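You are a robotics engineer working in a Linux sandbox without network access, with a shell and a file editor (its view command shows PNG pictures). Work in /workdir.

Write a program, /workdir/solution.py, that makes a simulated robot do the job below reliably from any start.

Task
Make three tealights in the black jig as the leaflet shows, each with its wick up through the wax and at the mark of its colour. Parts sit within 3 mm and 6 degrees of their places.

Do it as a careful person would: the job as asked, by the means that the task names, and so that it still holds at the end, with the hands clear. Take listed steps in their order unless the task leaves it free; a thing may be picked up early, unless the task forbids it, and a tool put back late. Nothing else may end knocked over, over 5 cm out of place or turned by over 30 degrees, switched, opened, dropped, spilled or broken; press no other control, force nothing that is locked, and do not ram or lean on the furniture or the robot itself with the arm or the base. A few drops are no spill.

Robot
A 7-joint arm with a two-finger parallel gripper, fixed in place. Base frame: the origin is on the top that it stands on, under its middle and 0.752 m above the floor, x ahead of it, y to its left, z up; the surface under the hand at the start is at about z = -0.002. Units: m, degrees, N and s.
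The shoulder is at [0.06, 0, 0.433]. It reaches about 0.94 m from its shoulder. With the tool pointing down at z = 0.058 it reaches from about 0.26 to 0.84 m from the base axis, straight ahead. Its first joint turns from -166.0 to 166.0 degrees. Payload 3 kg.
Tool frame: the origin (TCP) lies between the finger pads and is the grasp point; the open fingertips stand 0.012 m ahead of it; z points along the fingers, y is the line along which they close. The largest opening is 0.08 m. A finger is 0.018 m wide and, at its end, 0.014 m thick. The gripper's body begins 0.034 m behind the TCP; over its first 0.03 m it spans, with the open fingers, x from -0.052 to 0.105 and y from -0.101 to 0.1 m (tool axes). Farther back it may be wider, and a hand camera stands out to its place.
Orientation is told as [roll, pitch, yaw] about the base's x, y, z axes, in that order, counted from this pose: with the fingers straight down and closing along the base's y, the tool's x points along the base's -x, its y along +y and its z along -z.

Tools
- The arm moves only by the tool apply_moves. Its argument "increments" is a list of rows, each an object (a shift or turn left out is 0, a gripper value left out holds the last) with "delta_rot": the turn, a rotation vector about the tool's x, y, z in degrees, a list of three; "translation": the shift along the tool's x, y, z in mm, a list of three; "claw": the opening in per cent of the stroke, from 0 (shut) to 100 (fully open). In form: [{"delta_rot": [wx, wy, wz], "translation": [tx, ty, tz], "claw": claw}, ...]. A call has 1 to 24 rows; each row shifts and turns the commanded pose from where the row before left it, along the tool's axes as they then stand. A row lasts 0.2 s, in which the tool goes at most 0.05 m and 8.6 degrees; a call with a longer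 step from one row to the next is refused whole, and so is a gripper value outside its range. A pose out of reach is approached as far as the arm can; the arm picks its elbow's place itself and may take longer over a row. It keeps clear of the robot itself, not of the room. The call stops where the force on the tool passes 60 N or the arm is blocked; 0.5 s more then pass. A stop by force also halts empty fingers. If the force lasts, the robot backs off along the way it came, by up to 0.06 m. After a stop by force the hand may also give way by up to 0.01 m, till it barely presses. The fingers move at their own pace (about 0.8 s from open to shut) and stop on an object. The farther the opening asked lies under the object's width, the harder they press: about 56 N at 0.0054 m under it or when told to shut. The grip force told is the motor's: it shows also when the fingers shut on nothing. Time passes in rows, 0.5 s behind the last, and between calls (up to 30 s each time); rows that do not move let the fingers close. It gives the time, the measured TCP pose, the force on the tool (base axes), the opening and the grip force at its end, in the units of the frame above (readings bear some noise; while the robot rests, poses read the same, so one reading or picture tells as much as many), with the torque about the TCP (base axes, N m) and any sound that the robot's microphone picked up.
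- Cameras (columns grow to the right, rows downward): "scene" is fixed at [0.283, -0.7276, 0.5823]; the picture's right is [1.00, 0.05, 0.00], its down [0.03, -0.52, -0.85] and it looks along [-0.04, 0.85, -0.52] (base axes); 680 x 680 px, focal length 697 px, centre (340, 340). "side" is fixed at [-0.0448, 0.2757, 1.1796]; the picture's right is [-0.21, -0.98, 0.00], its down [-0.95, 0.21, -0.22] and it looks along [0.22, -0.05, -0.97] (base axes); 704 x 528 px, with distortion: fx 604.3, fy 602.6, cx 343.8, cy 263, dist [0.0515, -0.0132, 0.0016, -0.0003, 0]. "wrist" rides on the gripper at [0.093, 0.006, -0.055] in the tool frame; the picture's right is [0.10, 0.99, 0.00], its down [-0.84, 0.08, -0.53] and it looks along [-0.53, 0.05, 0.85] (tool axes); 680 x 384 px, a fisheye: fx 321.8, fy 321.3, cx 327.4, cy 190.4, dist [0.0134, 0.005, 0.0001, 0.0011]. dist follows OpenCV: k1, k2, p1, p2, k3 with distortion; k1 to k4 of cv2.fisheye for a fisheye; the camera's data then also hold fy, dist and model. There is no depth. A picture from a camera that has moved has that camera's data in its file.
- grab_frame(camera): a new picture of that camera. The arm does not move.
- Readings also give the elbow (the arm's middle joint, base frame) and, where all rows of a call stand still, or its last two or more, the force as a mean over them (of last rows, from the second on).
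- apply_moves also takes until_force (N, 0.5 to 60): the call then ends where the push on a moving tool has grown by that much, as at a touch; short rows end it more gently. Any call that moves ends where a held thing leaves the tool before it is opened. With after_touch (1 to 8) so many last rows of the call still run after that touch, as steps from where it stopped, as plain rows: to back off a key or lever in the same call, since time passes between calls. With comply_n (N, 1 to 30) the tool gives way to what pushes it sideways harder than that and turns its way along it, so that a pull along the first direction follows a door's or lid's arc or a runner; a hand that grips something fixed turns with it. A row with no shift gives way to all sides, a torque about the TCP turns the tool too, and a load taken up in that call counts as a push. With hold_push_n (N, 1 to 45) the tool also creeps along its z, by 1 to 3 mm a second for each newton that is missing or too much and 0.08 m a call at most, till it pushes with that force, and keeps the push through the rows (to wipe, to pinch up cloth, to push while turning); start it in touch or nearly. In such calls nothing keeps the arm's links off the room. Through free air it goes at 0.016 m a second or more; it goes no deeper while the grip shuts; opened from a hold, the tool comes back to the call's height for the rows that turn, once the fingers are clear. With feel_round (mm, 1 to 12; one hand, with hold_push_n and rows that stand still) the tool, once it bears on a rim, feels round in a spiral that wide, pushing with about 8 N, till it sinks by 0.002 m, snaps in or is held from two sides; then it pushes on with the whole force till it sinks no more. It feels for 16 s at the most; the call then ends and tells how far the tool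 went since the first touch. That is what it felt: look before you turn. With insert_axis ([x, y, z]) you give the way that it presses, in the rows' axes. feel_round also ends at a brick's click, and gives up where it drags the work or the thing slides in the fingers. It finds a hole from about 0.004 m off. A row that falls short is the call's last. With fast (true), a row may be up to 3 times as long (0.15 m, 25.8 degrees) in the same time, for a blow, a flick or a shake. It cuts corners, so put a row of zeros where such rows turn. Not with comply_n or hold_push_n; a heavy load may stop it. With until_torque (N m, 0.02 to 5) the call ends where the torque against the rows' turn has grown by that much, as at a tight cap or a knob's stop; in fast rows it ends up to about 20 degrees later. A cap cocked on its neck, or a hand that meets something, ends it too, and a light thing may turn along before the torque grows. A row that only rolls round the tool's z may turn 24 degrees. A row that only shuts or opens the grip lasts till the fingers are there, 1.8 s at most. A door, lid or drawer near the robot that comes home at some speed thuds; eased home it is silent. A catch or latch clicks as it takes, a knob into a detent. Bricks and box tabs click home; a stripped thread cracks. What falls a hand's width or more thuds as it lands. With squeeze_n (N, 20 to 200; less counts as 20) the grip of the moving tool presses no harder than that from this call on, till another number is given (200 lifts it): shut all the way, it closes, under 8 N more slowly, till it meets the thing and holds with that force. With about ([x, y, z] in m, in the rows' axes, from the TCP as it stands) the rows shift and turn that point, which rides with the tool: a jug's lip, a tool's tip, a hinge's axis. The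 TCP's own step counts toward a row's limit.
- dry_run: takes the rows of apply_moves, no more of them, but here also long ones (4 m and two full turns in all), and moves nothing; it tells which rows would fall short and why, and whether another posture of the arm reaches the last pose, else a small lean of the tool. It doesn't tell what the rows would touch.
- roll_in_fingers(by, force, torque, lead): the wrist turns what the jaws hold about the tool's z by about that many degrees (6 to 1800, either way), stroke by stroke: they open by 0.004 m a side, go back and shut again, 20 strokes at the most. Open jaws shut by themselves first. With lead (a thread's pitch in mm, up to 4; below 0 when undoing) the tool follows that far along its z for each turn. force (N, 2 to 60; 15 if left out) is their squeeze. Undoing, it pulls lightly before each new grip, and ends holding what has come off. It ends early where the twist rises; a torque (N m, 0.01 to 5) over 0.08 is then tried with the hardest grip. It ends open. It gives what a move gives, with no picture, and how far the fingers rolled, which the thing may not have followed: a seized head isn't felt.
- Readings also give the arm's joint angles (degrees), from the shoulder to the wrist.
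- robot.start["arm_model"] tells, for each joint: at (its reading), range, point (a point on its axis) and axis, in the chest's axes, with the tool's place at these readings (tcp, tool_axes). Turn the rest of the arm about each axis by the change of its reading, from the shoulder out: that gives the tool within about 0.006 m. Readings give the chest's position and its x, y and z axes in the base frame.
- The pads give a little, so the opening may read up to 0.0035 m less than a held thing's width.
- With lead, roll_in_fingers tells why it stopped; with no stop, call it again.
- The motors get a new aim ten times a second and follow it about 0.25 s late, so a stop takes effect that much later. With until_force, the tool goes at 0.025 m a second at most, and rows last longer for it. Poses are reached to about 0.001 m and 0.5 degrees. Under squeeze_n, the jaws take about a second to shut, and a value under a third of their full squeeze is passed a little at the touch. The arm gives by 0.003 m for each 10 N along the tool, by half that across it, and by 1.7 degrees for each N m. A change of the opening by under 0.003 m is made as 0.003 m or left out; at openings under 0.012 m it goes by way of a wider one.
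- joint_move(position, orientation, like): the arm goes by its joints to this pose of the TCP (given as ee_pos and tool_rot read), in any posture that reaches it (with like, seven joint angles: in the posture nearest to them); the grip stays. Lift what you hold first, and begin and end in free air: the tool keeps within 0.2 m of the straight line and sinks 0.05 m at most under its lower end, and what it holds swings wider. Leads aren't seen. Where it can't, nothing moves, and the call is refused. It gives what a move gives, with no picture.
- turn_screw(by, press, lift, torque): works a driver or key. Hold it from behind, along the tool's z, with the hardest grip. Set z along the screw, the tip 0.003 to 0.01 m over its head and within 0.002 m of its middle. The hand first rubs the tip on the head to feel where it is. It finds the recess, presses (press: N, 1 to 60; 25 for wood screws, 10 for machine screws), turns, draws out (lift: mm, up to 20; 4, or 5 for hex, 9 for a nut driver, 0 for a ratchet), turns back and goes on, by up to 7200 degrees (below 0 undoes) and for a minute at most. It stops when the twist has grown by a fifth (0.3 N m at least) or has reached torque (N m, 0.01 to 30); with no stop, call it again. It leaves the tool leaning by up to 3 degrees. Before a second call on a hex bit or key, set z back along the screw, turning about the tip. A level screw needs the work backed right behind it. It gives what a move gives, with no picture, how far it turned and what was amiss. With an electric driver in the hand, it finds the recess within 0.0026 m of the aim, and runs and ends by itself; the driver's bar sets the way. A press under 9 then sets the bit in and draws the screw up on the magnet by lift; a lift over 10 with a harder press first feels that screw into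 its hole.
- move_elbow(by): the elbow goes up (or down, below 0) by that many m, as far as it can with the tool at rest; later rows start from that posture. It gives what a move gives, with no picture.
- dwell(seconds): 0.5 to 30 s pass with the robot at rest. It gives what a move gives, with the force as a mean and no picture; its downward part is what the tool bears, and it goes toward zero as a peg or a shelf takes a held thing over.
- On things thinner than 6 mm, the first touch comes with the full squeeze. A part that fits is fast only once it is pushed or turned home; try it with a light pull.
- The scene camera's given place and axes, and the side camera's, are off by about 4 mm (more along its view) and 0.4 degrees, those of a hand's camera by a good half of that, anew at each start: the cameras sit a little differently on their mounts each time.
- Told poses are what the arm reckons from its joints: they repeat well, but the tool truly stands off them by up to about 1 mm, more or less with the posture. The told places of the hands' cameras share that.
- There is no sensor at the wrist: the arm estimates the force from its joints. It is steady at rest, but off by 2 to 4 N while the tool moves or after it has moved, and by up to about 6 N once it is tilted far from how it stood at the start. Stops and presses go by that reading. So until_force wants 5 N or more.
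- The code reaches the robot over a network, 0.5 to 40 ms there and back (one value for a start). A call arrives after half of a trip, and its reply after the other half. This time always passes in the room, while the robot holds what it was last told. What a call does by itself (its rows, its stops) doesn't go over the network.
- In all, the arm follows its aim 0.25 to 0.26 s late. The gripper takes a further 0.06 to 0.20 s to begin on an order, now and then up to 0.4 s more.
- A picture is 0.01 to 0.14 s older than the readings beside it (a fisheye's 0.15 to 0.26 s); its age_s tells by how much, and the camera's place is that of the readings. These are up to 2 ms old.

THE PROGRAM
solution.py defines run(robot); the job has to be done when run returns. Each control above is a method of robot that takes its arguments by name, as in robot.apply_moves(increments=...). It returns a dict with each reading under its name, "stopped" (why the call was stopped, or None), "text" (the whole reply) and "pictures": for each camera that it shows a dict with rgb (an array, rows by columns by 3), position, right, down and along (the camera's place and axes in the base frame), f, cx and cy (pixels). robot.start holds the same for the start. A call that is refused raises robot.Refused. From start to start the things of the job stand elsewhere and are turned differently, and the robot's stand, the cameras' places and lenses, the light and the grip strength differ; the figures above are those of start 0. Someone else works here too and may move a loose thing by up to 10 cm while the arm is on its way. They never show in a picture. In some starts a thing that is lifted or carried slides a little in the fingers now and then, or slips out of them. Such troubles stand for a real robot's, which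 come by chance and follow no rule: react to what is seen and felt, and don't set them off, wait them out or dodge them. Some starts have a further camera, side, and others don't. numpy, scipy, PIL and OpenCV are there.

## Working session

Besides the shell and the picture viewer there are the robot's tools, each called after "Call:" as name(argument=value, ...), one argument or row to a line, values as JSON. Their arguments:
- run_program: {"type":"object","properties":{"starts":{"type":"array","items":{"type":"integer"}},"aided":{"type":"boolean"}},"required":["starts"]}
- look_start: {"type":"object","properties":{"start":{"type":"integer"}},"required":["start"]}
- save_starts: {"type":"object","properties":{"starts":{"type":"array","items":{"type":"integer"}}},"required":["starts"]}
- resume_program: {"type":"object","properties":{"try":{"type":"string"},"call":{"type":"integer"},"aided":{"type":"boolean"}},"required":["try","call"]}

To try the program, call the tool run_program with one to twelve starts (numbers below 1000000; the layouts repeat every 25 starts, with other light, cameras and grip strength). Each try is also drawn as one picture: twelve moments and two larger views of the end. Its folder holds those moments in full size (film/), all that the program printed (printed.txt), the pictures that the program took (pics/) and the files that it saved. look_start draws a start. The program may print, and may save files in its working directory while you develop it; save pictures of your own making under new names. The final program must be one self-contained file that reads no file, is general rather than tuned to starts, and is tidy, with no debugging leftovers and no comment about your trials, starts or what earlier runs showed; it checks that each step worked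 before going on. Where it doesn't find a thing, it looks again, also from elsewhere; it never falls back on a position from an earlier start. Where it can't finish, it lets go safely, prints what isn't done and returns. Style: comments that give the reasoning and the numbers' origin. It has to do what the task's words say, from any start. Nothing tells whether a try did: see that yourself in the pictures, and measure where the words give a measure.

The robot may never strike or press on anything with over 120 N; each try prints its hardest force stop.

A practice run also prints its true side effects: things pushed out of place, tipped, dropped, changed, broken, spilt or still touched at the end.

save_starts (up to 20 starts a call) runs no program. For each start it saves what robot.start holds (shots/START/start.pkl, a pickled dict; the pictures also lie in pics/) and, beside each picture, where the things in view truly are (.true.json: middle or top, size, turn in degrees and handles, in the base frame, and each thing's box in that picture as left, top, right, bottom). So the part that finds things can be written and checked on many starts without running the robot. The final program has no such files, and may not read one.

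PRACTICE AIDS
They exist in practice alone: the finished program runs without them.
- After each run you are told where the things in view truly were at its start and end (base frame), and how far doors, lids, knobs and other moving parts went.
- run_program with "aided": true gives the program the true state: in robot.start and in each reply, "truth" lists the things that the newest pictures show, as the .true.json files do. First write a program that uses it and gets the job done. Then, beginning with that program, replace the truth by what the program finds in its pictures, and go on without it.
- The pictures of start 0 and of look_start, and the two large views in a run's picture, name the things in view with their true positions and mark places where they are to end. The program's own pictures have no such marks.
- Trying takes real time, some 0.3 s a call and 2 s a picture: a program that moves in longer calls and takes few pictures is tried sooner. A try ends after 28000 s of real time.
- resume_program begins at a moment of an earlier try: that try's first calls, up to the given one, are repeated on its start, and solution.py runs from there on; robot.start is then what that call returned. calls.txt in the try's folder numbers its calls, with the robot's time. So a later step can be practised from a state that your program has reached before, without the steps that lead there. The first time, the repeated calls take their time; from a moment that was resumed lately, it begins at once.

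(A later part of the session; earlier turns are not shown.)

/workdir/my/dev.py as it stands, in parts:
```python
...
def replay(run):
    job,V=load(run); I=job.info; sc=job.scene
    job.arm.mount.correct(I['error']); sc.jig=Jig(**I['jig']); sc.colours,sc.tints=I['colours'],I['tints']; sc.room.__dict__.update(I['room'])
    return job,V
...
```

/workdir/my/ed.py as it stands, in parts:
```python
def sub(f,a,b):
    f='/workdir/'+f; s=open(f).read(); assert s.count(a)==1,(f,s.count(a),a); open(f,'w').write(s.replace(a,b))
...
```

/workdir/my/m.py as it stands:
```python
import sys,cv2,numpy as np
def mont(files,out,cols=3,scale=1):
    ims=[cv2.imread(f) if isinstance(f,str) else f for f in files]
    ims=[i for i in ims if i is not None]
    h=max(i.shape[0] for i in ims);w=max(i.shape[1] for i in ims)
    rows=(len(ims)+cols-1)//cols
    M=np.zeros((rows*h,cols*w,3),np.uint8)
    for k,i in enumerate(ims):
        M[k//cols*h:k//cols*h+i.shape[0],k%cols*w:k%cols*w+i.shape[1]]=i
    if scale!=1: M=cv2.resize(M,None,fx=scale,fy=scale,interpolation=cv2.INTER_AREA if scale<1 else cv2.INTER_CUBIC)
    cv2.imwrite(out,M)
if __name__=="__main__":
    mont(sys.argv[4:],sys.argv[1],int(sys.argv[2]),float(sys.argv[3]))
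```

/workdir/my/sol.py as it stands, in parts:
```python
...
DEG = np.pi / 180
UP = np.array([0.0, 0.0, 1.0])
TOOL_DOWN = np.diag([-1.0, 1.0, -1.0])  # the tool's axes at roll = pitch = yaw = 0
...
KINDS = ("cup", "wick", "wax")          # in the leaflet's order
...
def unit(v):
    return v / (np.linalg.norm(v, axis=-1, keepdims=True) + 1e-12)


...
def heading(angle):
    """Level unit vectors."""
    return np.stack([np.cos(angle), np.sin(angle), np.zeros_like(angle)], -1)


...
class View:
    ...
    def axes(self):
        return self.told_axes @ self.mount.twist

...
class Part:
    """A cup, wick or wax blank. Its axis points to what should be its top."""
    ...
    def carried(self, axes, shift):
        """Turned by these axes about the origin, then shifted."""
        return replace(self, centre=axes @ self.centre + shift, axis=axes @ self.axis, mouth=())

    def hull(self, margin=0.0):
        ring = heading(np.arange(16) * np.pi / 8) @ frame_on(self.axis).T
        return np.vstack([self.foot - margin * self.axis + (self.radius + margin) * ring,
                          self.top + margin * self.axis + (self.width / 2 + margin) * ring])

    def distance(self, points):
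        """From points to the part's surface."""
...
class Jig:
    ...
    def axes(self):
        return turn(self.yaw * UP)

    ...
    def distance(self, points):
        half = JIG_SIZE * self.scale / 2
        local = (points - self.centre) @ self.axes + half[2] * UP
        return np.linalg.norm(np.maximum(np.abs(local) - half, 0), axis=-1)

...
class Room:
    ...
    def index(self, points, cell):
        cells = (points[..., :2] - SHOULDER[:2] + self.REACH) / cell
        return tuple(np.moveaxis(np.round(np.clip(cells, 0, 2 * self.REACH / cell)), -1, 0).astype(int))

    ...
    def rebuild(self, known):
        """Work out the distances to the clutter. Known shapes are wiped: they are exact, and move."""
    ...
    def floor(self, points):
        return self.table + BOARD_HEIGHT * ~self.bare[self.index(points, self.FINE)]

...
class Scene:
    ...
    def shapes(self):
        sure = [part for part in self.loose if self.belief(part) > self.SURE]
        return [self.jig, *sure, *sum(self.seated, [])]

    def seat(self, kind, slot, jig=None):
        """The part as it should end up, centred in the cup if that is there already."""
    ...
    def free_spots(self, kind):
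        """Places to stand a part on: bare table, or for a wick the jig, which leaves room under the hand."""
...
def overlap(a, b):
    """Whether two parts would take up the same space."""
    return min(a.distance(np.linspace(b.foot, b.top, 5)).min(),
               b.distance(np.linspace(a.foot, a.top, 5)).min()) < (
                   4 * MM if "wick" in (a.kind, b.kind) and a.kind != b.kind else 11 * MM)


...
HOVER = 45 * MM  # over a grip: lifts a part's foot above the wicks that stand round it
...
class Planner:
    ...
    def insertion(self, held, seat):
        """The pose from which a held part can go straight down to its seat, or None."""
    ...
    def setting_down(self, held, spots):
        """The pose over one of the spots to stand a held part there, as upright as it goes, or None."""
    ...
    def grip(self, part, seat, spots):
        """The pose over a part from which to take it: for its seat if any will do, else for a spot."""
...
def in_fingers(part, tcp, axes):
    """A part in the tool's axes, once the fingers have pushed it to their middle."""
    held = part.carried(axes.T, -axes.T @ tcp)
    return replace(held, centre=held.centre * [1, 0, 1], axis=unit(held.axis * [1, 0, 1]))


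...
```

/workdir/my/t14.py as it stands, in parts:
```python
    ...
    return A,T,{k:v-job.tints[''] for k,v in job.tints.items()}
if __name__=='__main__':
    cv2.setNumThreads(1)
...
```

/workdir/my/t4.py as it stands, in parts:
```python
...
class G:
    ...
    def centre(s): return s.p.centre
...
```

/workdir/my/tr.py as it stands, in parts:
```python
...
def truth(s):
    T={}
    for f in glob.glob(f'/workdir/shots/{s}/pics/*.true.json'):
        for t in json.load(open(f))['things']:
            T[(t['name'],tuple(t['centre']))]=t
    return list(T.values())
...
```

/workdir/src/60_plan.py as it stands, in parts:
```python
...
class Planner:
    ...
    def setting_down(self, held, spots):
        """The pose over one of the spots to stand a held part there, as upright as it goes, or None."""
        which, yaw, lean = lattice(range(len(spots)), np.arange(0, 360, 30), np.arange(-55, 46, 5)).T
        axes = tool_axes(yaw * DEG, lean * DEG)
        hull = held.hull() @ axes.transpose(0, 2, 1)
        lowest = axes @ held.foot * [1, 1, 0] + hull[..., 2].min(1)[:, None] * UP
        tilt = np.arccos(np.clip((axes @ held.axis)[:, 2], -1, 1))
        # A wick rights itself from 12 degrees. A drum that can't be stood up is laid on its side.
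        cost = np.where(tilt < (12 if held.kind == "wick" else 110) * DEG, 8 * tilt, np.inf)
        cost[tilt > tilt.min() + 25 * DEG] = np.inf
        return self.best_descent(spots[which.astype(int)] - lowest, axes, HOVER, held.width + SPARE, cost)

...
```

```bash
cd /workdir && cat src/45_scene.py src/50_arm.py my/devtail.py my/t11.py my/dev.py my/ed.py my/lg.sh
```

```text
class Scene:
    """All that is known of the work: the room, the jig, what is in it, and the loose parts."""

    # A part's belief is in metres of outline: over 0.03 for a real one seen from close by,
    # while folds and shadows seldom reach half of that.
    LIKELY, SURE = 0.006, 0.018

    def __init__(self):
        self.room, self.jig = Room(), None
        self.colours, self.tints = COLOURS, {}
        self.loose, self.seated = [], [[], [], []]

    def note_jig(self, jig, views):
        self.jig, (self.colours, self.tints) = jig, read_marks(jig, views)

    def map_room(self, views):
        self.room.find_table(views, self.jig, self.tints[""])
        self.room.measure_clutter(views)
        self.room.rebuild(self.shapes())

    def shapes(self):
        sure = [part for part in self.loose if self.belief(part) > self.SURE]
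        return [self.jig, *sure, *sum(self.seated, [])]

    def seat(self, kind, slot, jig=None):
        """The part as it should end up, centred in the cup if that is there already."""
        jig = jig or self.jig
        foot = jig.pocket(slot) - POCKET_DEPTH * jig.scale * UP
        mouth = jig.pocket(slot), 0.0
        if self.seated[slot]:
            foot[:2] += (self.seated[slot][0].top - self.jig.pocket(slot))[:2]
        if kind != "cup":
            mouth = foot + HEIGHT["cup"] * jig.scale * UP, RADIUS["cup"] * jig.scale - MM
            foot[2] += CUP_FLOOR + TAB_HEIGHT * (kind == "wax")
        return Part(kind, foot + HEIGHT[kind] * jig.scale / 2 * UP, UP, jig.scale,
                    self.colours[slot] * (kind == "wax"), mouth)

    def move_jig(self, jig):
        axes = jig.axes @ self.jig.axes.T
        shift = jig.centre - axes @ self.jig.centre
        self.jig, self.seated = jig, [[p.carried(axes, shift) for p in stack] for stack in self.seated]

    def expect(self, part):
        """Note a loose part that left the fingers, as the first one to look for."""
        self.loose.append(replace(part, match=1.0, evidence=1.0))

    @staticmethod
    def belief(part):
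        """Most parts stand upright, and hardly any upside down."""
        prior = 1.5 if part.tilt < 3 * DEG else 1.0 if part.tilt < 135 * DEG else 0.6
        return prior * part.match * part.evidence

    def colour_of(self, part, views):
        """The mark whose hue a drum has, or "" if it is closer to grey."""
        face = part.top if part.tilt < 45 * DEG else part.centre
        spots = face + 0.5 * part.radius * heading(np.arange(12) * np.pi / 6)
        tint = (chroma(median_colour(views, spots)) - self.tints[""]) @ [1, 1j]
        for name in self.colours:
            ratio = tint / ((self.tints[name] - self.tints[""]) @ [1, 1j])
            if 0.55 < abs(ratio) < 2.5 and abs(np.angle(ratio)) < 20 * DEG:
                return name
        return ""

    def part_at(self, spot, views):
        """Every part that the views suggest near a spot, each fitted and of a fitting colour."""
        floors = [self.room.table, self.room.table + BOARD_HEIGHT]
        if self.jig.distance(spot) < 25 * MM:
            floors += [self.jig.centre[2], self.seat("cup", 0).top[2]]
        for guess in guess_parts(views, spot, floors, self.jig.scale):
            part = fit(guess, views, [3 * MM] * 3 + [0.2 * (guess.tilt > 0)] * 3, (5, 3, 2, 1.5))
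            if part.kind != "wick":
                part.colour = self.colour_of(part, views)
            rests = (floors[0] - 6 * MM < part.hull()[:, 2].min() < floors[-1] + 6 * MM
                     and self.jig.distance(part.centre + 3 * MM * UP) > 0)  # not an empty pocket
            if rests and bool(part.colour) == (part.kind == "wax") and self.belief(part) > self.LIKELY:
                yield part

    def update(self, views, centre, reach):
        """Find the loose parts round a point; they replace what was known there. Gives them."""
        room, centre = self.room, np.array([*centre[:2], self.room.table + 20 * MM])
        found, seated = [], sum(self.seated, [])
        for spot in [centre, *likely_spots(views, centre, reach)]:
            explained = any(part.distance(spot) < 8 * MM for part in found
                            if self.belief(part) > 3 * self.SURE)
            if (not explained and room.on_table[room.index(spot, room.FINE)]
                    and room.distance(spot[None] + 60 * MM * UP)[0] > 0
                    and len(seen := best_views(views, spot, 3)) >= 2):
                found += self.part_at(spot, seen)
        kept = []
        for part in sorted(found, key=self.belief, reverse=True):
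            if not any(overlap(part, other) for other in kept + seated):
                kept.append(part)
        self.loose = kept + [old for old in self.loose
                             if np.linalg.norm((old.centre - centre)[:2]) > 50 * MM
                             and not any(overlap(old, part) for part in kept)]
        room.rebuild(self.shapes())
        return kept

    def jig_in(self, view):
        """The jig as one view alone has it."""
        return fit(self.jig, [view.without(sum(self.seated, []))],
                   [2 * MM, 2 * MM, 0.7 * MM, 0.01, 0], (7, 5, 3, 2, 1.5))

    def read_pocket(self, slot, count, views):
        """Note which of that many parts sit right in a pocket. Gives one that has to come out, if any."""
        for view in views:
            if (jig := self.jig_in(view)).match > 0.5:  # the jig tells where the camera really was
                view.told_place = view.told_place + self.jig.pocket(slot) - jig.pocket(slot)
                view.wobble = 0.2 * MM
        stack = self.seated[slot] = []
        wrong = None
        for level, kind in enumerate(KINDS[:count]):
            seat = self.seat(kind, slot)
            if kind == "wick" and count == len(KINDS):
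                seat.mouth = self.seat("wax", slot).top, 0.0
            shifts = np.array([[0, 0, 0], [0, 0, 5], [0, 0, 10], *lattice([-2, 2], [-2, 2], [0])]) * MM
            part = max((fit(replace(seat, centre=seat.centre + shift), views, [1.5 * MM] * 3 + [2 * DEG] * 3)
                        for shift in shifts), key=lambda fitted: fitted.evidence)
            if kind == "wax":
                part.colour = self.colour_of(part, views)
            log_part(f"check {slot} off {(part.centre - seat.centre) * 1e3}", part)
            # 3 mm and 6 degrees are allowed. A part under another one has passed this before, and
            # now shows too little of itself for more than a rough look.
            error = max(np.linalg.norm(part.centre - seat.centre) / (2.8 * MM), part.tilt / (5.5 * DEG))
            there = part.match > (0.2 if kind == "wick" else 0.45) and bool(part.colour) == (kind == "wax")
            if there and len(stack) == level and part.suits(seat) and error < 1 + (level < count - 1):
                stack.append(part)
                continue
            others = [other for other in self.part_at(seat.centre, views)
                      if other.kind == kind and self.belief(other) > self.SURE / 2
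                      and other.distance(seat.centre) < 15 * MM]
            wrong = max(others + [part] * int(there), key=self.belief, default=wrong)
        return wrong

    def free_spots(self, kind):
        """Places to stand a part on: bare table, or for a wick the jig, which leaves room under the hand."""
        room = self.room
        radius, angle = lattice(np.arange(0.3, 0.62, 0.03), np.arange(-120, 91, 4) * DEG).T
        spots = SHOULDER + radius[:, None] * heading(angle) + room.table * UP
        around = spots + 35 * MM * heading(np.arange(8) * np.pi / 4)[:, None]
        spots = spots[(room.bare & room.on_table)[room.index(around, room.FINE)].all(0)]
        free = np.min([room.distance(spots + 50 * MM * UP)] + [s.distance(spots) for s in self.shapes()], 0)
        near = np.linalg.norm(spots - self.jig.centre, axis=1)
        on_jig = [self.jig.point(side * PITCH / 2, -27 * MM) for side in (-1, 1)] * (kind == "wick")
        return np.array([*on_jig, *spots[np.argsort(near / 5 - np.minimum(free, 0.12))[:2]]])


def overlap(a, b):
    """Whether two parts would take up the same space."""
    return min(a.distance(np.linspace(b.foot, b.top, 5)).min(),
               b.distance(np.linspace(a.foot, a.top, 5)).min()) < (
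                   4 * MM if "wick" in (a.kind, b.kind) and a.kind != b.kind else 11 * MM)


# ---------------------------------------------------------------------------------
# The arm
# ---------------------------------------------------------------------------------

class Kinematics:
    """Forward and inverse kinematics from the robot's own model, for many poses at once."""

    def __init__(self, start):
        model = start["arm_model"]
        chest, chest_axes = np.array(start["chest position"]), np.array(start["chest axes"])
        self.zero = np.radians(model["at"])
        self.low, self.high = np.radians(model["range"]).T
        self.pivots = chest + np.array(model["point"]) @ chest_axes
        self.spindles = unit(np.array(model["axis"]) @ chest_axes)
        self.tcp = chest + np.array(model["tcp"]) @ chest_axes
        self.tool = Rotation.from_matrix((np.array(model["tool_axes"]) @ chest_axes).T).as_matrix()

    def forward(self, joints):
        """The TCP, the tool's axes, and a point on each joint's axis with its direction."""
        turned, shift = np.tile(np.eye(3), (len(joints), 1, 1)), np.zeros((len(joints), 3))
        pivots, spindles = [], []
        for pivot, spindle, angle in zip(self.pivots, self.spindles, (joints - self.zero).T):
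            pivots.append(turned @ pivot + shift)
            spindles.append(turned @ spindle)
            cross, angle = np.cross(np.eye(3), spindle), angle[:, None, None]
            turned = turned @ (np.eye(3) + np.sin(angle) * cross + (1 - np.cos(angle)) * (cross @ cross))
            shift = pivots[-1] - turned @ pivot
        return turned @ self.tcp + shift, turned @ self.tool, np.stack(pivots, 1), np.stack(spindles, 1)

    def solve(self, tcp, axes, joints):
        """Damped least squares from the given joints; gives the joints and which got there."""
        low, high = self.low + 4 * DEG, self.high - 4 * DEG
        low[3] = 38 * DEG  # the arm is straight at 27 degrees, and then can't go in lines
        for _ in range(40):
            at, at_axes, pivots, spindles = self.forward(joints)
            askew = Rotation.from_matrix(axes @ at_axes.transpose(0, 2, 1)).as_rotvec()
            error = np.hstack([tcp - at, 0.3 * askew])[..., None]
            slopes = np.concatenate([np.cross(spindles, at[:, None] - pivots), 0.3 * spindles], 2)
            pull = (slopes @ error)[..., 0]
            slopes[((joints <= low) & (pull < 0)) | ((joints >= high) & (pull > 0))] = 0
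            square = slopes.transpose(0, 2, 1) @ slopes + 2e-4 * np.eye(6)
            step = (slopes @ np.linalg.solve(square, error))[..., 0]
            step *= 0.3 / np.maximum(np.abs(step).max(1, keepdims=True), 0.3)
            joints = np.clip(joints + step, low, high)
        return joints, np.linalg.norm(error[..., 0], axis=1) < 0.5 * MM

    def first_guess(self, tcp, axes, twist=0):
        """Elbow up, facing the pose; twist (-1, 0, 1) turns the forearm aside, for close work."""
        yaw = np.arctan2(-axes[:, 0, 1], axes[:, 1, 1])
        joints = np.tile(np.radians([40 * twist, 25, -25 * twist, 135, 70 * twist, 30, 0]), (len(tcp), 1))
        joints[:, 0] += bearing(tcp)
        middle = (self.low[6] + self.high[6]) / 2
        joints[:, 6] = middle + np.angle(np.exp(1j * (bearing(tcp) - yaw - 50 * DEG * twist - middle)))
        return joints

    def strain(self, joints):
        """A cost for postures that are twisted, nearly stretched, or close to a joint's end."""
        spare = np.minimum(joints - self.low, self.high - joints)
        spare[:, 3] = np.minimum(1.5 * spare[:, 3], (joints[:, 3] - 30 * DEG) / 1.5)
        return (0.4 * np.abs(joints[:, [2, 4]]).sum(1)
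                + 2 * np.sum(np.maximum(1 - spare / (15 * DEG), 0) ** 2, 1))


class Arm:
    """The robot's controls, with its last readings."""

    SQUEEZE = 20  # N, the least there is: the cups are thin and the wax is soft
    TOUCH = 7     # N; the force reading wanders by up to 4 N on the move

    def __init__(self, robot):
        self.robot = robot
        self.note(robot.start)
        self.mount = Mount(robot.start["pictures"]["wrist"], self.tcp, self.axes)

    def note(self, reply):
        self.tcp = np.array(reply["ee_pos"])
        self.axes = Rotation.from_euler("xyz", reply["tool_rot"], degrees=True).as_matrix() @ TOOL_DOWN
        self.joints = np.radians(reply["joint angles"])
        self.gap = reply["finger_gap"]
        return reply["stopped"]

    def look(self):
        return View(self.robot.grab_frame(camera="wrist")["pictures"]["wrist"], self.mount, self.gap)

    def swing(self, tcp, axes, joints):
        """Go by the joints to a pose, in the given posture. Tells whether it got there."""
        angles = Rotation.from_matrix(axes @ TOOL_DOWN).as_euler("xyz", degrees=True)
        try:
            return not self.note(self.robot.joint_move(
                position=tcp.tolist(), orientation=angles.tolist(), like=np.degrees(joints).tolist()))
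        except self.robot.Refused:
            return False

    def slide(self, tcp, pace=4 * MM, guarded=True):
        """Go in a straight line, if guarded only as far as a touch. Tells whether it got there.

        The joints' friction leaves the tool up to a millimetre off its aim, and alike
        from one short move to the next, so the aim is led by what it is off now.
        """
        way = tcp - self.tcp
        count = int(np.clip(np.ceil(np.linalg.norm(way) / pace), 1, 24))
        rows = [{"translation": (self.axes.T @ way / count / MM).tolist()}] * count
        stopped = self.note(self.robot.apply_moves(
            increments=rows, **({"until_force": self.TOUCH} if guarded else {})))
        return not stopped and np.linalg.norm(self.tcp - tcp) < 4 * MM

    def rise(self, height):
        return self.slide(self.tcp + height * UP, 8 * MM, guarded=False)

    def open(self, gap):
        """Set the opening, and make sure that the fingers aren't caught on anything."""
        self.note(self.robot.apply_moves(increments=[{"claw": 100 * gap / STROKE}],
                                         squeeze_n=self.SQUEEZE))
        return abs(self.gap - gap) < 3.5 * MM

    def shut(self):
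        self.open(0.0)



import time as _time, traceback as _tb, pickle as _pk
_f=open('log.txt','w')
np.set_printoptions(linewidth=200,suppress=True,precision=1)
_S=dict(truth=[],calls=0,clock=0,force=None)
def log(*a): print(f"[{_S['calls']} p{len(_gaps)-1}]",*a,file=_f,flush=True)
_gaps=[];_truths=[];_rec=[]
_NAME={'cup':'candle cup','wick':'waxed wick','wax':'wax blank','jig':'wicking jig'}
def _true(kind,c):
    T=[t for t in _S['truth'] if t['name'].endswith(_NAME[kind])]
    if not T: return ''
    t=min(T,key=lambda t:np.linalg.norm(t['centre']-c))
    return f"ERR {(c-t['centre'])*1e3} true tilt {t['tilt']}"
def log_part(tag,p):
    log(tag,p.colour,p.kind,p.centre*1e3,f"tilt {p.tilt/DEG:.1f} m{p.match:.2f} ev{p.evidence*1e3:.0f}",_true(p.kind,p.centre))
    _rec.append((tag,len(_gaps)-1,dict(p.__dict__)))
def log_held(view,before,now):
    _rec.append(('heldbefore',len(_gaps)-1,dict(before.__dict__)))
    log_part(f"held moved {view.tool.T@(now.centre-before.centre)*1e3} {np.degrees(view.tool.T@np.cross(before.axis,now.axis))[1]:.1f}",now)
def log_pose(tag,p,pose):
    if p: log_part(tag,p)
    if pose: log(tag,'pose',pose.tcp*1e3,Rotation.from_matrix(pose.axes@TOOL_DOWN).as_euler('ZYX',degrees=True),np.degrees(pose.joints).round(),f'cost {pose.cost:.2f}')
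def _near(kind,c): return min([t for t in _S['truth'] if t['name'].endswith(_NAME[kind])],key=lambda t:np.linalg.norm(t['centre']-c),default=None)
def log_true_held(job,tag):
    t=_near(job.planner.held.kind,job.arm.tcp)
    if t: log('   inhand',tag,job.planner.held.kind,job.arm.axes.T@(t['centre']-job.arm.tcp)*1e3,'tt',t['tilt'],'clock',_S['clock'])
def log_look(job,tag,kind,slot):
    if _S['truth']: job.arm.look(); log_true_held(job,'release')
_look=Arm.look
def _l(self):
    v=_look(self); v.number=len(_gaps); _gaps.append(self.gap); _truths.append(_S['truth']); return v
Arm.look=_l
_update=Scene.update
def _u(self,views,centre,reach):
    k=_update(self,views,centre,reach)
    log('update',centre*1e3,reach,[v.number for v in views][-3:])
    for p in k[:14]: log_part(f'    b{self.belief(p)*1e3:.0f}',p)
    return k
Scene.update=_u
class _Spy:
    def __init__(s,r): s._r=r; s.start=r.start; s.Refused=r.Refused
    def __getattr__(s,n):
        def call(**k):
            try: r=getattr(s._r,n)(**k)
            except s.Refused as e: log('REFUSED',n,e,k if n=='joint_move' else ''); raise
            _S['calls']+=1; _S['clock']=r.get('clock',_S['clock'])
            if _S['calls']>800: raise RuntimeError('dev abort calls')
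            if n=='grab_frame': _S['truth']=r.get('truth',[])
            if r.get('stopped'): log('STOPPED',n,r['stopped'],r.get('contact_force'))
            for key in r:
                if 'sound' in key or 'hear' in key: log('SOUND',key,r[key])
            return r
        return call
_adv=Job.advance; _tries={}
def _a(self,slot):
    k=slot,len(self.scene.seated[slot]); _tries[k]=_tries.get(k,0)+1
    if _tries[k]>5: raise RuntimeError('dev abort')
    return _adv(self,slot)
Job.advance=_a
_init=Job.__init__
def _i(self,robot): _init(self,robot); _S['job']=self
Job.__init__=_i
_run=run
def run(robot):
    t=_time.process_time()
    try: _run(_Spy(robot))
    except Exception: log(_tb.format_exc()); print('CRASH',_tb.format_exc()[-200:])
    log('cpu',_time.process_time()-t)
    d=dict(robot.start); d['pictures']={'wrist':{k:v for k,v in d['pictures']['wrist'].items() if k!='rgb'}}
    sc=_S['job'].scene
    _pk.dump(dict(gaps=_gaps,start=d,truths=_truths,rec=_rec,error=_S['job'].arm.mount.error,jig=sc.jig and sc.jig.__dict__,colours=sc.colours,tints=sc.tints,
        room={k:v for k,v in sc.room.__dict__.items() if k!='field'}),open('info.pkl','wb'))
from dev import *
np.set_printoptions(precision=1)
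job,V=replay('013_start21'); sc=job.scene; pl=job.planner
for s in range(3):
    for k in KINDS[:2-(s==2)]: sc.seated[s].append(sc.seat(k,s))
p=[Part(**d) for t,n,d in job.info['rec'] if d['kind']=='wick' and d['match']>.5][-1]; sc.loose=[p]; sc.room.rebuild(sc.shapes()); print(p,sc.room.table,sc.room.floor(p.centre))
bd=pl.best_descent
def b(*a,**k):
    r=bd(*a,**k); print(len(a[0]),r and (round(r.cost,2),Rotation.from_matrix(r.axes@TOOL_DOWN).as_euler('ZYX',degrees=True).round()),end=' | '); return r
pl.best_descent=b
try: pl.grip(p,sc.seat('wick',2),sc.free_spots('wick'))
except Trouble as e: print(e)
import glob,json,os,sys,time,pickle,re
import numpy as np,cv2
sys.path.insert(0,'/workdir/my')
from m import mont
import tr
np.set_printoptions(linewidth=200,suppress=True,precision=3)
src=''.join(open(f).read() for f in sorted(glob.glob('/workdir/src/*.py')))
if 'PLATE =' not in src: src+='\nPLATE=np.array([[-.2,-.135,.068],[.15,.217,.102]])\n'
open('/workdir/my/sol.py','w').write(src)
import sol
from sol import *
def truth(s):
    T={}
    for k in [s%25,s%25+25]:
        for t in tr.truth(k): T.setdefault((t['name'],round(t['centre'][0]*100+.05),round(t['centre'][1]*100+.05)),t)
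    return list(T.values())
def mount_of(d):
    R=Rotation.from_euler('xyz',d['tool_rot'],degrees=True).as_matrix()@TOOL_DOWN
    return Mount(d['pictures']['wrist'],np.array(d['ee_pos']),R)
def old_views(s,tag='r1'):
    m=mount_of(tr.start(s))
    return [View(l['pic'],m,.08) for l in pickle.load(open(f'/workdir/runs/005_start{s}/log.pkl','rb')) if l['tag'] in tag]
def draw(view,shapes,centre=None,w=50,k=4,mask=True):
    im=view.rgb[...,::-1].copy()
    if mask: im[view.usable==0]=im[view.usable==0]*[1,.7,.7]
    c=np.array([0,0]);size=(680*k,384*k)
    if centre is not None: c=np.round(view.project(centre)).astype(int)-w; size=(2*w*k,2*w*k)
    im=cv2.warpAffine(im,np.array([[k,0,-c[0]*k],[0,k,-c[1]*k]],float),size,flags=cv2.INTER_CUBIC)
    for s in shapes:
        px,n,h,wt=view.trace(s.outline(view.place))
        for p in px[wt>0]: cv2.circle(im,tuple(int(a) for a in np.round((p-c)*k)),1 if k>1 else 0,(255,0,255),-1)
    return im

class FakeRobot:
    Refused=KeyError
    def __init__(s,start): s.start=start
def load(run):
    """views of a run folder, and a Job on a robot that does not move"""
    d=glob.glob(f'/workdir/runs/{run}')[0]
    info=pickle.load(open(d+'/info.pkl','rb'))
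    job=Job(FakeRobot(info['start']))
    views=[]
    for f,g in zip(sorted(glob.glob(d+'/pics/*_wrist.png'),key=lambda f:int(os.path.basename(f).split('_')[0]))[1:],info['gaps']):
        views.append((f,g))
    job.info=info
    return job,Lazy(views,job.arm.mount)
class Lazy:
    def __init__(s,L,m): s.L,s.m=L,m
    def __len__(s): return len(s.L)
    def __getitem__(s,i):
        if isinstance(i,slice): return [s[k] for k in range(len(s.L))[i]]
        f,g=s.L[i]
        p=json.load(open(f[:-3]+'json')); p={k:np.array(v) if isinstance(v,list) else v for k,v in p.items()}
        p['rgb']=cv2.imread(f)[...,::-1]
        v=View(p,s.m,g); v.number=i; return v
def room_image(room,shapes=()):
    t=cv2.applyColorMap(np.uint8(np.clip(room.tops/.3,0,1)*255),cv2.COLORMAP_JET)
    t=cv2.resize(t,room.bare.shape,interpolation=cv2.INTER_NEAREST); m=cv2.resize(np.uint8(room.tops>room.table+.025),room.bare.shape,interpolation=cv2.INTER_NEAREST)>0
    im=np.zeros(room.bare.shape+(3,),np.uint8); im[room.on_table]=(90,90,90); im[room.bare&room.on_table]=(170,200,170); im[m]=t[m]
    for s in shapes:
        i,j=room.index(s.centre,room.FINE); cv2.circle(im,(int(j),int(i)),5,(255,0,255),1)
    return im[::-1,::-1]
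KIND={'steel candle cup':'cup','waxed wick':'wick','red wax blank':'wax','yellow wax blank':'wax','green wax blank':'wax'}
def true_parts(s,scale):
    return [(Part(KIND[t['name']],np.array(t['centre']),UP,scale,t['name'].split()[0] if 'blank' in t['name'] else ''),t) for t in tr.truth(s) if t['name'] in KIND]
for _n in ('log','log_part','log_held','log_pose','log_look','log_true_held'): setattr(sol,_n,lambda *a:None)
def replay(run):
    job,V=load(run); I=job.info; sc=job.scene
    job.arm.mount.correct(I['error']); sc.jig=Jig(**I['jig']); sc.colours,sc.tints=I['colours'],I['tints']; sc.room.__dict__.update(I['room'])
    return job,V
NAME={'cup':'candle cup','wick':'waxed wick','wax':'wax blank','jig':'wicking jig'}
def true_at(job,n,kind,c):
    return min([t for t in job.info['truths'][n] if t['name'].endswith(NAME[kind])],key=lambda t:np.linalg.norm(t['centre']-c),default=None)
def sub(f,a,b):
    f='/workdir/'+f; s=open(f).read(); assert s.count(a)==1,(f,s.count(a),a); open(f,'w').write(s.replace(a,b))
def between(f,a,b,new):
    f='/workdir/'+f; s=open(f).read(); i=s.index(a); j=s.index(b,i+1) if b else len(s); open(f,'w').write(s[:i]+new+s[j:])
# usage: lg.sh run [pattern]
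sed -e 's/the force on the tool changed.*tool got/force/' -e 's/STOPPED apply_moves stopped in/STOP/' -e 's/true tilt/tt/' -e 's/  */ /g' -e 's/\[ /[/g' -e 's/ \]/]/g' /workdir/runs/$1/log.txt | grep -E "${2:-.}"
```

```bash
cd /workdir/my && python3 t11.py 2>&1 | cut -c1-3000; sh lg.sh 013_start21 | tail -30 | cut -c1-200; ls /workdir/runs/013_start21 /workdir/runs/013_start21/film; cat tr.py; cat show.py
```

```text
Part(kind='wick', centre=array([0.2, 0.7, 0. ]), axis=array([-1. ,  0.2, -0.2]), scale=np.float64(1.0502487528311724), colour='', mouth=(), match=np.float64(0.6926513764934168), evidence=np.float64(0.05648765000915421)) -0.005642041751935327 -0.005642041751935327
3 None | 3 None | 3 None | 3 None | 3 None | 3 None | 3 None | 3 (np.float64(3.69), array([166., -21.,  -0.])) | 3 (np.float64(3.44), array([166., -16.,  -0.])) | 3 (np.float64(3.29), array([166., -11.,  -0.])) | 3 (np.float64(3.13), array([166.,  -6.,  -0.])) | 3 (np.float64(2.97), array([166.,  -1.,  -0.])) | 3 (np.float64(2.93), array([166.,   4.,  -0.])) | 3 (np.float64(2.91), array([166.,   9.,  -0.])) | 3 (np.float64(3.15), array([166.,  14.,  -0.])) | 3 (np.float64(4.23), array([166.,  19.,   0.])) | 3 None | 3 None | 3 None | 3 None | 3 None | 3 None | 3 None | 1 None | 1 None | 3 None | 3 None | 3 None | 3 None | 3 None | 3 None | 3 None | 3 (np.float64(4.31), array([-14., -19.,  -0.])) | 3 (np.float64(2.98), array([-14., -14.,   0.])) | 3 (np.float64(2.73), array([-14.,  -9.,   0.])) | 3 (np.float64(2.75), array([-14.,  -4.,   0.])) | 3 (np.float64(2.8), array([-14.,   1.,   0.])) | 3 (np.float64(2.96), array([-14.,   6.,   0.])) | 3 (np.float64(3.11), array([-14.,  11.,   0.])) | 3 (np.float64(3.27), array([-14.,  16.,   0.])) | 3 (np.float64(3.42), array([-14.,  21.,   0.])) | 3 (np.float64(3.57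), array([-14.,  26.,   0.])) | 3 (np.float64(3.7), array([-14.,  31.,   0.])) | 3 (np.float64(3.84), array([-14.,  36.,   0.])) | 3 (np.float64(3.97), array([-14.,  41.,   0.])) | 3 (np.float64(4.09), array([-14.,  46.,   0.])) | 3 (np.float64(5.99), array([-14.,  51.,   0.])) | 3 None | 1008 None | 1008 None | 1008 None | 1008 None | 1008 None | 1008 None | 1008 None | 1008 None | 1008 None | 1008 None | 1008 None | 1008 None | 1008 None | 1008 None | 1008 None | 1008 None | 1008 None | 1008 None | 1008 None | 1008 None | 1008 None | 1008 None | 1008 None | 1008 None | there is no room to grip the wick
[272 p101] b42 wick [220.4 669.2 -0.3] tilt 98.6 m0.72 ev58 ERR [-0.6 -0.8 0.7] tt 99
[272 p101] TROUBLE there is no room to grip the wick
[272 p101] == advance wick 2
[278 p104] update [220.4 669.2 -0.3] 0.14 [102, 103, 104]
[278 p104] b33 wick [222.4 669. -1.1] tilt 98.7 m0.62 ev54 ERR [1.4 -1. -0.1] tt 99
[278 p104] TROUBLE there is no room to grip the wick
[278 p104] == advance wick 2
[284 p107] update [222.4 669. -1.1] 0.14 [105, 106, 107]
[284 p107] b46 wick [220. 669.4 -0.3] tilt 98.7 m0.78 ev59 ERR [-1. -0.6 0.7] tt 99
[284 p107] TROUBLE there is no room to grip the wick
[284 p107] == advance wick 2
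[290 p110] update [220. 669.4 -0.3] 0.14 [108, 109, 110]
[290 p110] b39 wick [220.7 669.2 0.2] tilt 98.9 m0.69 ev56 ERR [-0.3 -0.8 1.2] tt 99
[290 p110] TROUBLE there is no room to grip the wick
[290 p110] == advance wick 2
[290 p110] Traceback (most recent call last):
 File "solution.py", line 1779, in run
 try: _run(_Spy(robot))
 ~~~~^^^^^^^^^^^^^
 File "solution.py", line 1710, in run
 step()
 ~~~~^^
 File "solution.py", line 1685, in work
 self.advance(slot)
 ~~~~~~~~~~~~^^^^^^
 File "solution.py", line 1770, in _a
 if _tries[k]>5: raise RuntimeError('dev abort')
 ^^^^^^^^^^^^^^^^^^^^^^^^^^^^^^^
RuntimeError: dev abort
[290 p110] cpu 97.41965394900001
/workdir/runs/013_start21:
calls.txt
film
film.png
info.pkl
log.txt
pics
printed.txt
solution.py

/workdir/runs/013_start21/film:
00_0s.png
01_16s.png
02_32s.png
03_58s.png
04_77s.png
05_128s.png
06_153s.png
07_184s.png
08_216s.png
09_275s.png
10_322s.png
11_370s.png
import json,glob,pickle,numpy as np
def truth(s):
    T={}
    for f in glob.glob(f'/workdir/shots/{s}/pics/*.true.json'):
        for t in json.load(open(f))['things']:
            T[(t['name'],tuple(t['centre']))]=t
    return list(T.values())
def start(s): return pickle.load(open(f'/workdir/shots/{s}/start.pkl','rb'))
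from dev import *
# usage: show.py run n1 n2 ... : the last part recorded at or after each picture
job,V=replay(sys.argv[1]); ims=[]
W=int(os.environ.get('W',55))
for n in map(int,sys.argv[2:]):
    R=[r for r in job.info['rec'] if r[1]>=n and not r[0].startswith(' ')]; R=[r for r in R if r[1]==R[0][1]]
    p=Part(**R[-1][2]); v=V[n]
    im=cv2.resize(draw(v,[p],p.centre,W,4,False),(330,330),interpolation=cv2.INTER_AREA); cv2.putText(im,str(n),(2,14),0,.5,(0,255,255)); ims.append(im)
while len(ims)%4 and len(ims)>4: ims.append(ims[0]*0)
cv2.imwrite('a.png',np.vstack([np.hstack(ims[i:i+4]) for i in range(0,len(ims),4)]))
```

View /workdir/runs/013_start21/film.png

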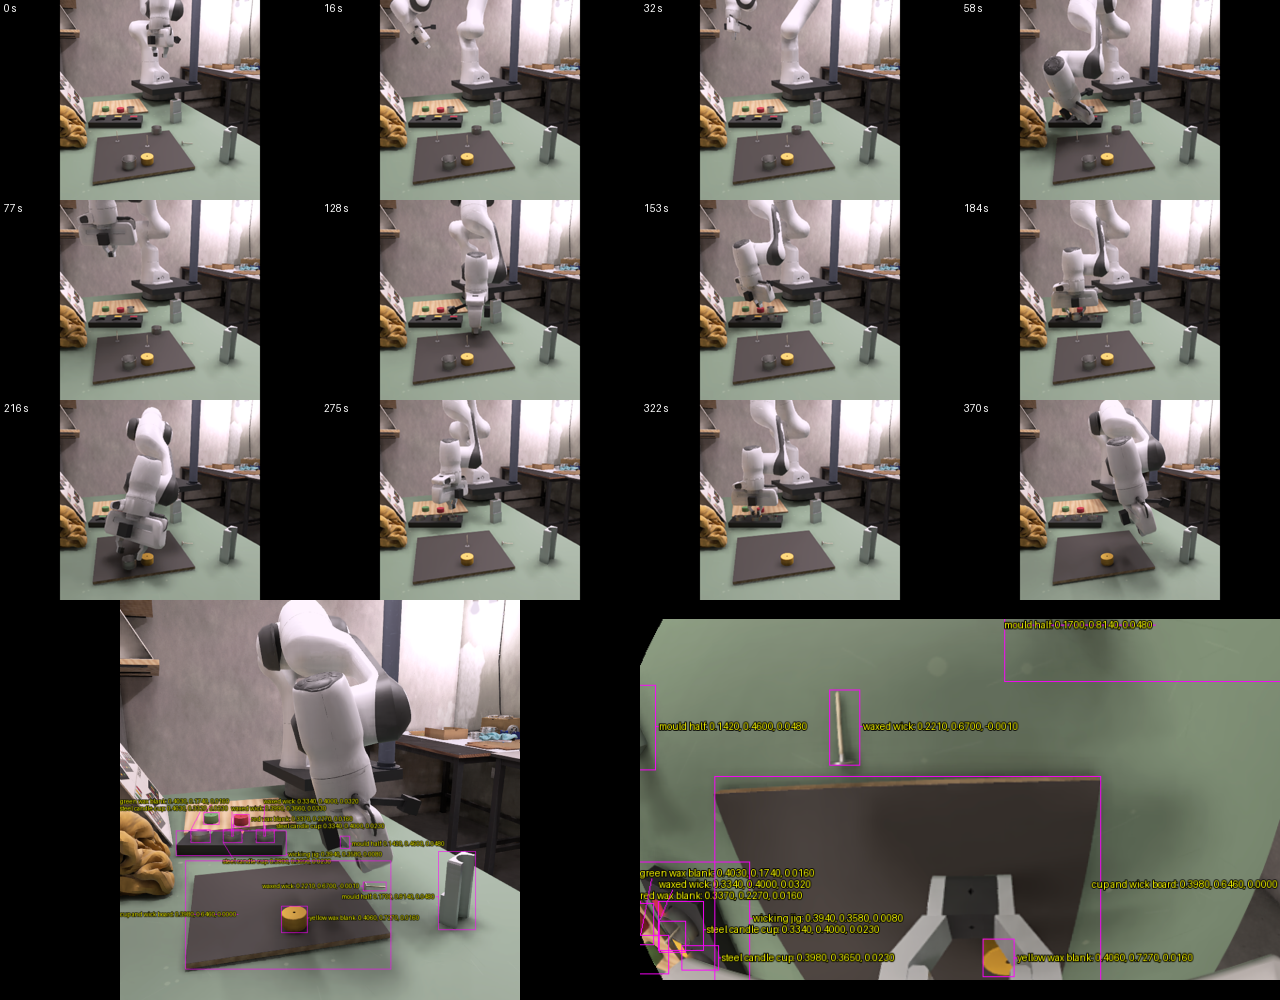

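```bash
cd /workdir/my && python3 - <<'E'
import tr,numpy as np
for s in range(40):
    out=[]
    for t in tr.truth(s):
        if any(k in t['name'] for k in('candle cup','waxed wick','wax blank')) and t.get('tilt',0)>3: out.append((t['name'][-9:],np.round(t['centre'],3).tolist(),t['tilt']))
    if out: print(s,out)
E
```

```text
2 [('wax blank', [0.317, 0.287, 0.014], 37), ('wax blank', [0.147, 0.269, 0.012], 24)]
6 [('andle cup', [0.456, 0.593, 0.014], 29)]
10 [('andle cup', [0.31, 0.482, 0.017], 31)]
21 [('axed wick', [0.221, 0.67, -0.001], 99)]
27 [('wax blank', [0.317, 0.288, 0.014], 35), ('wax blank', [0.148, 0.269, 0.012], 24)]
31 [('andle cup', [0.456, 0.593, 0.014], 29)]
35 [('andle cup', [0.31, 0.482, 0.017], 31)]
```

```bash
cd /workdir/my && python3 - <<'E'
from ed import *
sub('src/60_plan.py','np.arange(-55, 46, 5)).T','np.arange(-55, 86, 5)).T')
E
python3 t11.py 2>&1 | tr '|' '\n' | tail -26 | cut -c1-100; nproc; ls /workdir/runs
```

```text
 3 None 
 1392 None 
 1392 None 
 1392 None 
 1392 None 
 1392 None 
 1392 None 
 1392 None 
 1392 None 
 1392 None 
 1392 (np.float64(2.31), array([-90.,  75.,   0.])) 
 1392 (np.float64(3.01), array([-90.,  75.,   0.])) 
 1392 None 
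 1392 None 
 1392 None 
 1392 None 
 1392 None 
 1392 None 
 1392 None 
 1392 None 
 1392 None 
 1392 None 
 1392 None 
 1392 None 
 1392 None 
 
2
003_start0
004_start3
005_start0
005_start1
005_start10
005_start16
005_start2
005_start21
005_start6
006_start27
006_start38
006_start41
006_start46
007_start27
007_start38
007_start41
007_start46
008_start21
008_start3
009_start21
009_start3
010_start12
010_start14
010_start21
010_start3
011_start10
011_start12
011_start16
011_start2
012_start0
012_start12
012_start2
012_start20
012_start5
012_start6
013_start1
013_start13
013_start20
013_start21
013_start6
013_start9
```

```bash
cd /workdir/my && cat > t12.py <<'E'
from dev import *
# feasibility of fallen parts: t12.py kind tilt count seed runs...
np.set_printoptions(precision=3)
kind,tilt,N,seed=sys.argv[1],float(sys.argv[2]),int(sys.argv[3]),int(sys.argv[4])
RUNS=sys.argv[5:] or ['011_start10','011_start16','012_start0','012_start12','012_start2','012_start5','013_start1','013_start13','013_start20','013_start21','013_start6','013_start9']
def setup(run,kind):
    job,V=replay(run); sc=job.scene; s=int(run.split('start')[1])
    seen=[Part(**d) for t,n,d in job.info['rec'] if t=='grip']
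    parts=[]
    for p in seen:
        if sc.jig.distance(p.centre)>.03 and not any(overlap(p,q) for q in parts): parts.append(p)
    lv=KINDS.index(kind)
    for slot in range(3):
        for k in KINDS[:lv+(slot!=1)]: sc.seated[slot].append(replace(sc.seat(k,slot),match=1,evidence=1))
    sc.loose=[replace(p,match=1,evidence=1) for p in parts if KINDS.index(p.kind)>lv]
    sc.room.rebuild(sc.shapes())
    return job,[p for p in parts if p.kind==kind]
def scatter(job,homes,rng):
    sc=job.scene
    while True:
        h=homes[rng.integers(len(homes))]; u=rng.choice([0,0,rng.random(),1])
        c=h.centre*(1-u)+sc.jig.centre*u+rng.normal(0,.05,3)
        ax=np.cos(tilt*DEG)*UP+np.sin(tilt*DEG)*heading(np.array(rng.random()*6.283))
        p=replace(h,centre=c,axis=ax,match=1,evidence=1,colour=sc.seat(kind,1).colour)
        fl=sc.room.floor(p.hull())
        if fl.max()!=fl.min(): continue
        p.centre[2]+=fl[0]-p.hull()[:,2].min()
        if min(s.distance(p.hull()).min() for s in sc.shapes())<.002 or sc.room.distance(p.hull()).min()<0.002 or not sc.room.on_table[sc.room.index(p.centre,sc.room.FINE)]: continue
        return p
def ang(r): return Rotation.from_matrix(r.axes@TOOL_DOWN).as_euler('ZYX',degrees=True).round()[:2].astype(int).tolist()
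def chain(job,p):
    sc,pl=job.scene,job.planner; base=list(sc.loose); seat=sc.seat(kind,1); out=[]
    try:
        for step in range(5):
            sc.loose=base+[p]
            try: over=pl.grip(p,seat,sc.free_spots(kind))
            except Trouble: return False,out+['NOGRIP']
            held=in_fingers(p,over.tcp-HOVER*UP,over.axes); sc.loose=base
            out.append(ang(over)[1])
            if p.tilt<50*DEG and pl.insertion(held,seat): return True,out
            down=pl.setting_down(held,sc.free_spots(kind))
            if not down: return False,out+['NODOWN']
            p=held.carried(down.axes,down.tcp-HOVER*UP); t=p.tilt/DEG; z=p.hull()[:,2].min()
            out.append(f'down{ang(down)[1]}/t{t:.0f}')
            t2=(0 if t<14 else 99) if kind=='wick' else (0 if t<45 else 90 if t<115 else 180)
            p.axis=np.cos(t2*DEG)*UP+np.sin(t2*DEG)*unit(p.axis*[1,1,0]); p.centre[2]+=z-p.hull()[:,2].min()
        return False,out+['LOOP']
    finally: sc.loose=base
if __name__=='__main__':
  ok=n=0;t0=time.time()
  for run in RUNS:
    job,homes=setup(run,kind)
    if not homes: continue
    for i in range(N):
        rng=np.random.default_rng([seed,i,int(run.split('start')[1])])
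        p=scatter(job,homes,rng); r,out=chain(job,p); ok+=r;n+=1; sc=job.scene
        if not r or os.environ.get('V'): print(run,i,p.centre,f'dir {np.degrees(np.arctan2(p.axis[1],p.axis[0])):.0f} room {sc.room.distance(p.centre[None])[0]*1e3:.0f} shape {min(s.distance(p.centre) for s in sc.shapes())*1e3:.0f}',out,flush=True)
  print(kind,tilt,ok,'/',n,f'{(time.time()-t0)/n:.1f}s each')
E
export OMP_NUM_THREADS=1 OPENBLAS_NUM_THREADS=1; (V=1 timeout 560 python3 t12.py wick 99 3 0 > o1.txt 2>&1 &) ; V=1 timeout 560 python3 t12.py cup 90 2 0 > o2.txt 2>&1; sleep 1; cat o1.txt o2.txt
```

```text
011_start10 0 [0.331 0.521 0.013] dir -90 room 157 shape 94 [-19, 'down75/t5', 0]
011_start10 1 [0.466 0.486 0.002] dir 80 room 20 shape 108 ['NOGRIP']
011_start10 2 [0.354 0.492 0.013] dir 156 room 127 shape 65 [54, 'down-40/t5', 0]
011_start16 0 [0.437 0.031 0.011] dir 176 room 244 shape 128 [-9, 'down80/t10', 30]
011_start16 1 [0.282 0.109 0.001] dir -46 room 143 shape 263 [49, 'down-40/t10', 22]
011_start16 2 [0.533 0.03  0.011] dir -159 room 221 shape 60 [-19, 'down75/t5', 30]
012_start0 0 [0.2   0.354 0.003] dir -31 room 154 shape 73 [-24, 'down75/t0', -7]
012_start0 1 [0.129 0.304 0.003] dir 39 room 104 shape 39 [-24, 'down75/t0', -7]
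012_start0 2 [0.082 0.415 0.003] dir 118 room 203 shape 151 [54, 'down-45/t0', -7]
012_start12 0 [0.108 0.347 0.002] dir 38 room 141 shape 200 [49, 'down-45/t5', -7]
012_start12 1 [0.278 0.385 0.013] dir 157 room 184 shape 120 [54, 'down-40/t5', -7]
012_start12 2 [0.377 0.29  0.002] dir 93 room 63 shape 35 ['NOGRIP']
012_start2 0 [0.156 0.669 0.011] dir 75 room 197 shape 69 [-24, 'down75/t0', 0]
012_start2 1 [0.008 0.609 0.001] dir -120 room 52 shape 184 ['NOGRIP']
012_start2 2 [0.142 0.514 0.001] dir -30 room 214 shape 31 [-14, 'down75/t10', 0]
012_start5 0 [0.213 0.353 0.002] dir 93 room 159 shape 56 [54, 'down-45/t0', 0]
012_start5 1 [0.36  0.537 0.012] dir -28 room 124 shape 156 [44, 'down-45/t10', 0]
012_start5 2 [0.308 0.579 0.012] dir -38 room 191 shape 92 [-24, 'down75/t0', 0]
013_start1 0 [0.481 0.467 0.003] dir 66 room 247 shape 128 ['NOGRIP']
013_start1 1 [0.529 0.322 0.003] dir -6 room 172 shape 27 [54, 'down-45/t0', 8]
013_start1 2 [0.673 0.42  0.014] dir -130 room 176 shape 99 [-34, 'down65/t0', 8]
013_start13 0 [ 0.886  0.176 -0.004] dir 165 room 140 shape 115 ['NOGRIP']
013_start13 1 [ 0.566  0.363 -0.004] dir -67 room 218 shape 147 [-24, 'down75/t0', 8]
013_start13 2 [0.679 0.214 0.006] dir -144 room 104 shape 107 [-24, 'down75/t0', 8]
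013_start20 0 [0.229 0.16  0.005] dir 63 room 96 shape 25 ['NOGRIP']
013_start20 1 [0.258 0.607 0.005] dir -122 room 161 shape 125 [-29, 'down60/t10', 0]
013_start20 2 [ 0.295  0.267 -0.006] dir -65 room 116 shape 41 [-19, 'down70/t10', 0]
013_start21 0 [0.32  0.63  0.009] dir 173 room 196 shape 177 [59, 'down-40/t0', 8]
013_start21 1 [0.475 0.572 0.009] dir 35 room 76 shape 180 ['NOGRIP']
013_start21 2 [0.44  0.54  0.009] dir -39 room 94 shape 136 ['NOGRIP']
013_start6 0 [0.305 0.763 0.01 ] dir -66 room 236 shape 237 [54, 'down-40/t5', 8]
013_start6 1 [0.235 0.668 0.01 ] dir 134 room 157 shape 126 [-24, 'down75/t0', 8]
013_start6 2 [0.195 0.699 0.01 ] dir -92 room 115 shape 157 [-29, 'down70/t0', 8]
013_start9 0 [ 0.371  0.181 -0.   ] dir -3 room 147 shape 33 ['NOGRIP']
011_start10 0 [0.218 0.466 0.017] dir -90 room 253 shape 50 [-20, 'down55/t15', 0]
011_start10 1 [ 0.373 -0.027  0.028] dir 80 room 55 shape 185 ['NOGRIP']
011_start16 0 [ 0.106 -0.344  0.026] dir 176 room 108 shape 97 [-30, 'down55/t5', 22]
011_start16 1 [0.335 0.018 0.026] dir -41 room 184 shape 77 [55, 'down-25/t10', 22]
012_start0 0 [0.421 0.019 0.029] dir -31 room 59 shape 124 [10, 'down60/t40', -7]
012_start0 1 [0.129 0.304 0.019] dir 39 room 95 shape 39 [-19, 'down50/t20', -7]
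012_start12 0 [0.166 0.41  0.028] dir 38 room 193 shape 49 [-30, 'down55/t5', 0]
012_start12 1 [0.299 0.48  0.028] dir 157 room 193 shape 92 [-30, 'down55/t5', 0]
012_start2 0 [0.202 0.327 0.015] dir 75 room 128 shape 62 [45, 'down-30/t15', 0]
012_start2 1 [0.385 0.609 0.015] dir -152 room 52 shape 114 [50, 'down-30/t10', 0]
012_start5 0 [0.213 0.353 0.016] dir 93 room 153 shape 56 [55, 'down-30/t5', 0]
012_start5 1 [ 0.457 -0.076  0.016] dir -103 room 43 shape 170 ['NOGRIP']
013_start1 0 [0.661 0.538 0.029] dir 66 room 245 shape 150 [5, 'down60/t35', 0]
013_start1 1 [0.529 0.322 0.018] dir -6 room 172 shape 27 ['NOGRIP']
013_start13 0 [ 0.375 -0.132  0.022] dir 165 room 92 shape 52 [-5, 'down60/t25', 8]
013_start13 1 [0.78  0.346 0.022] dir 58 room 234 shape 89 [5, 'down60/t35', 8]
013_start20 0 [0.229 0.16  0.019] dir 63 room 88 shape 25 ['NOGRIP']
013_start20 1 [0.324 0.492 0.008] dir -122 room 76 shape 100 [-15, 'down55/t20', 0]
013_start21 0 [0.309 0.488 0.015] dir -80 room 129 shape 35 [-10, 'down60/t20', 0]
013_start21 1 [0.4   0.184 0.025] dir 35 room 90 shape 104 [-5, 'down60/t25', 0]
013_start6 0 [0.335 0.647 0.024] dir -66 room 168 shape 42 [-20, 'down55/t15', 8]
013_start6 1 [0.258 0.771 0.024] dir 134 room 194 shape 39 [0, 'down60/t30', 8]
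013_start9 0 [0.371 0.181 0.015] dir -3 room 147 shape 33 [-10, 'down60/t20', 0]
013_start9 1 [0.643 0.281 0.026] dir -175 room 259 shape 55 [-35, 'down50/t5', 0]
cup 90.0 20 / 24 3.8s each
```

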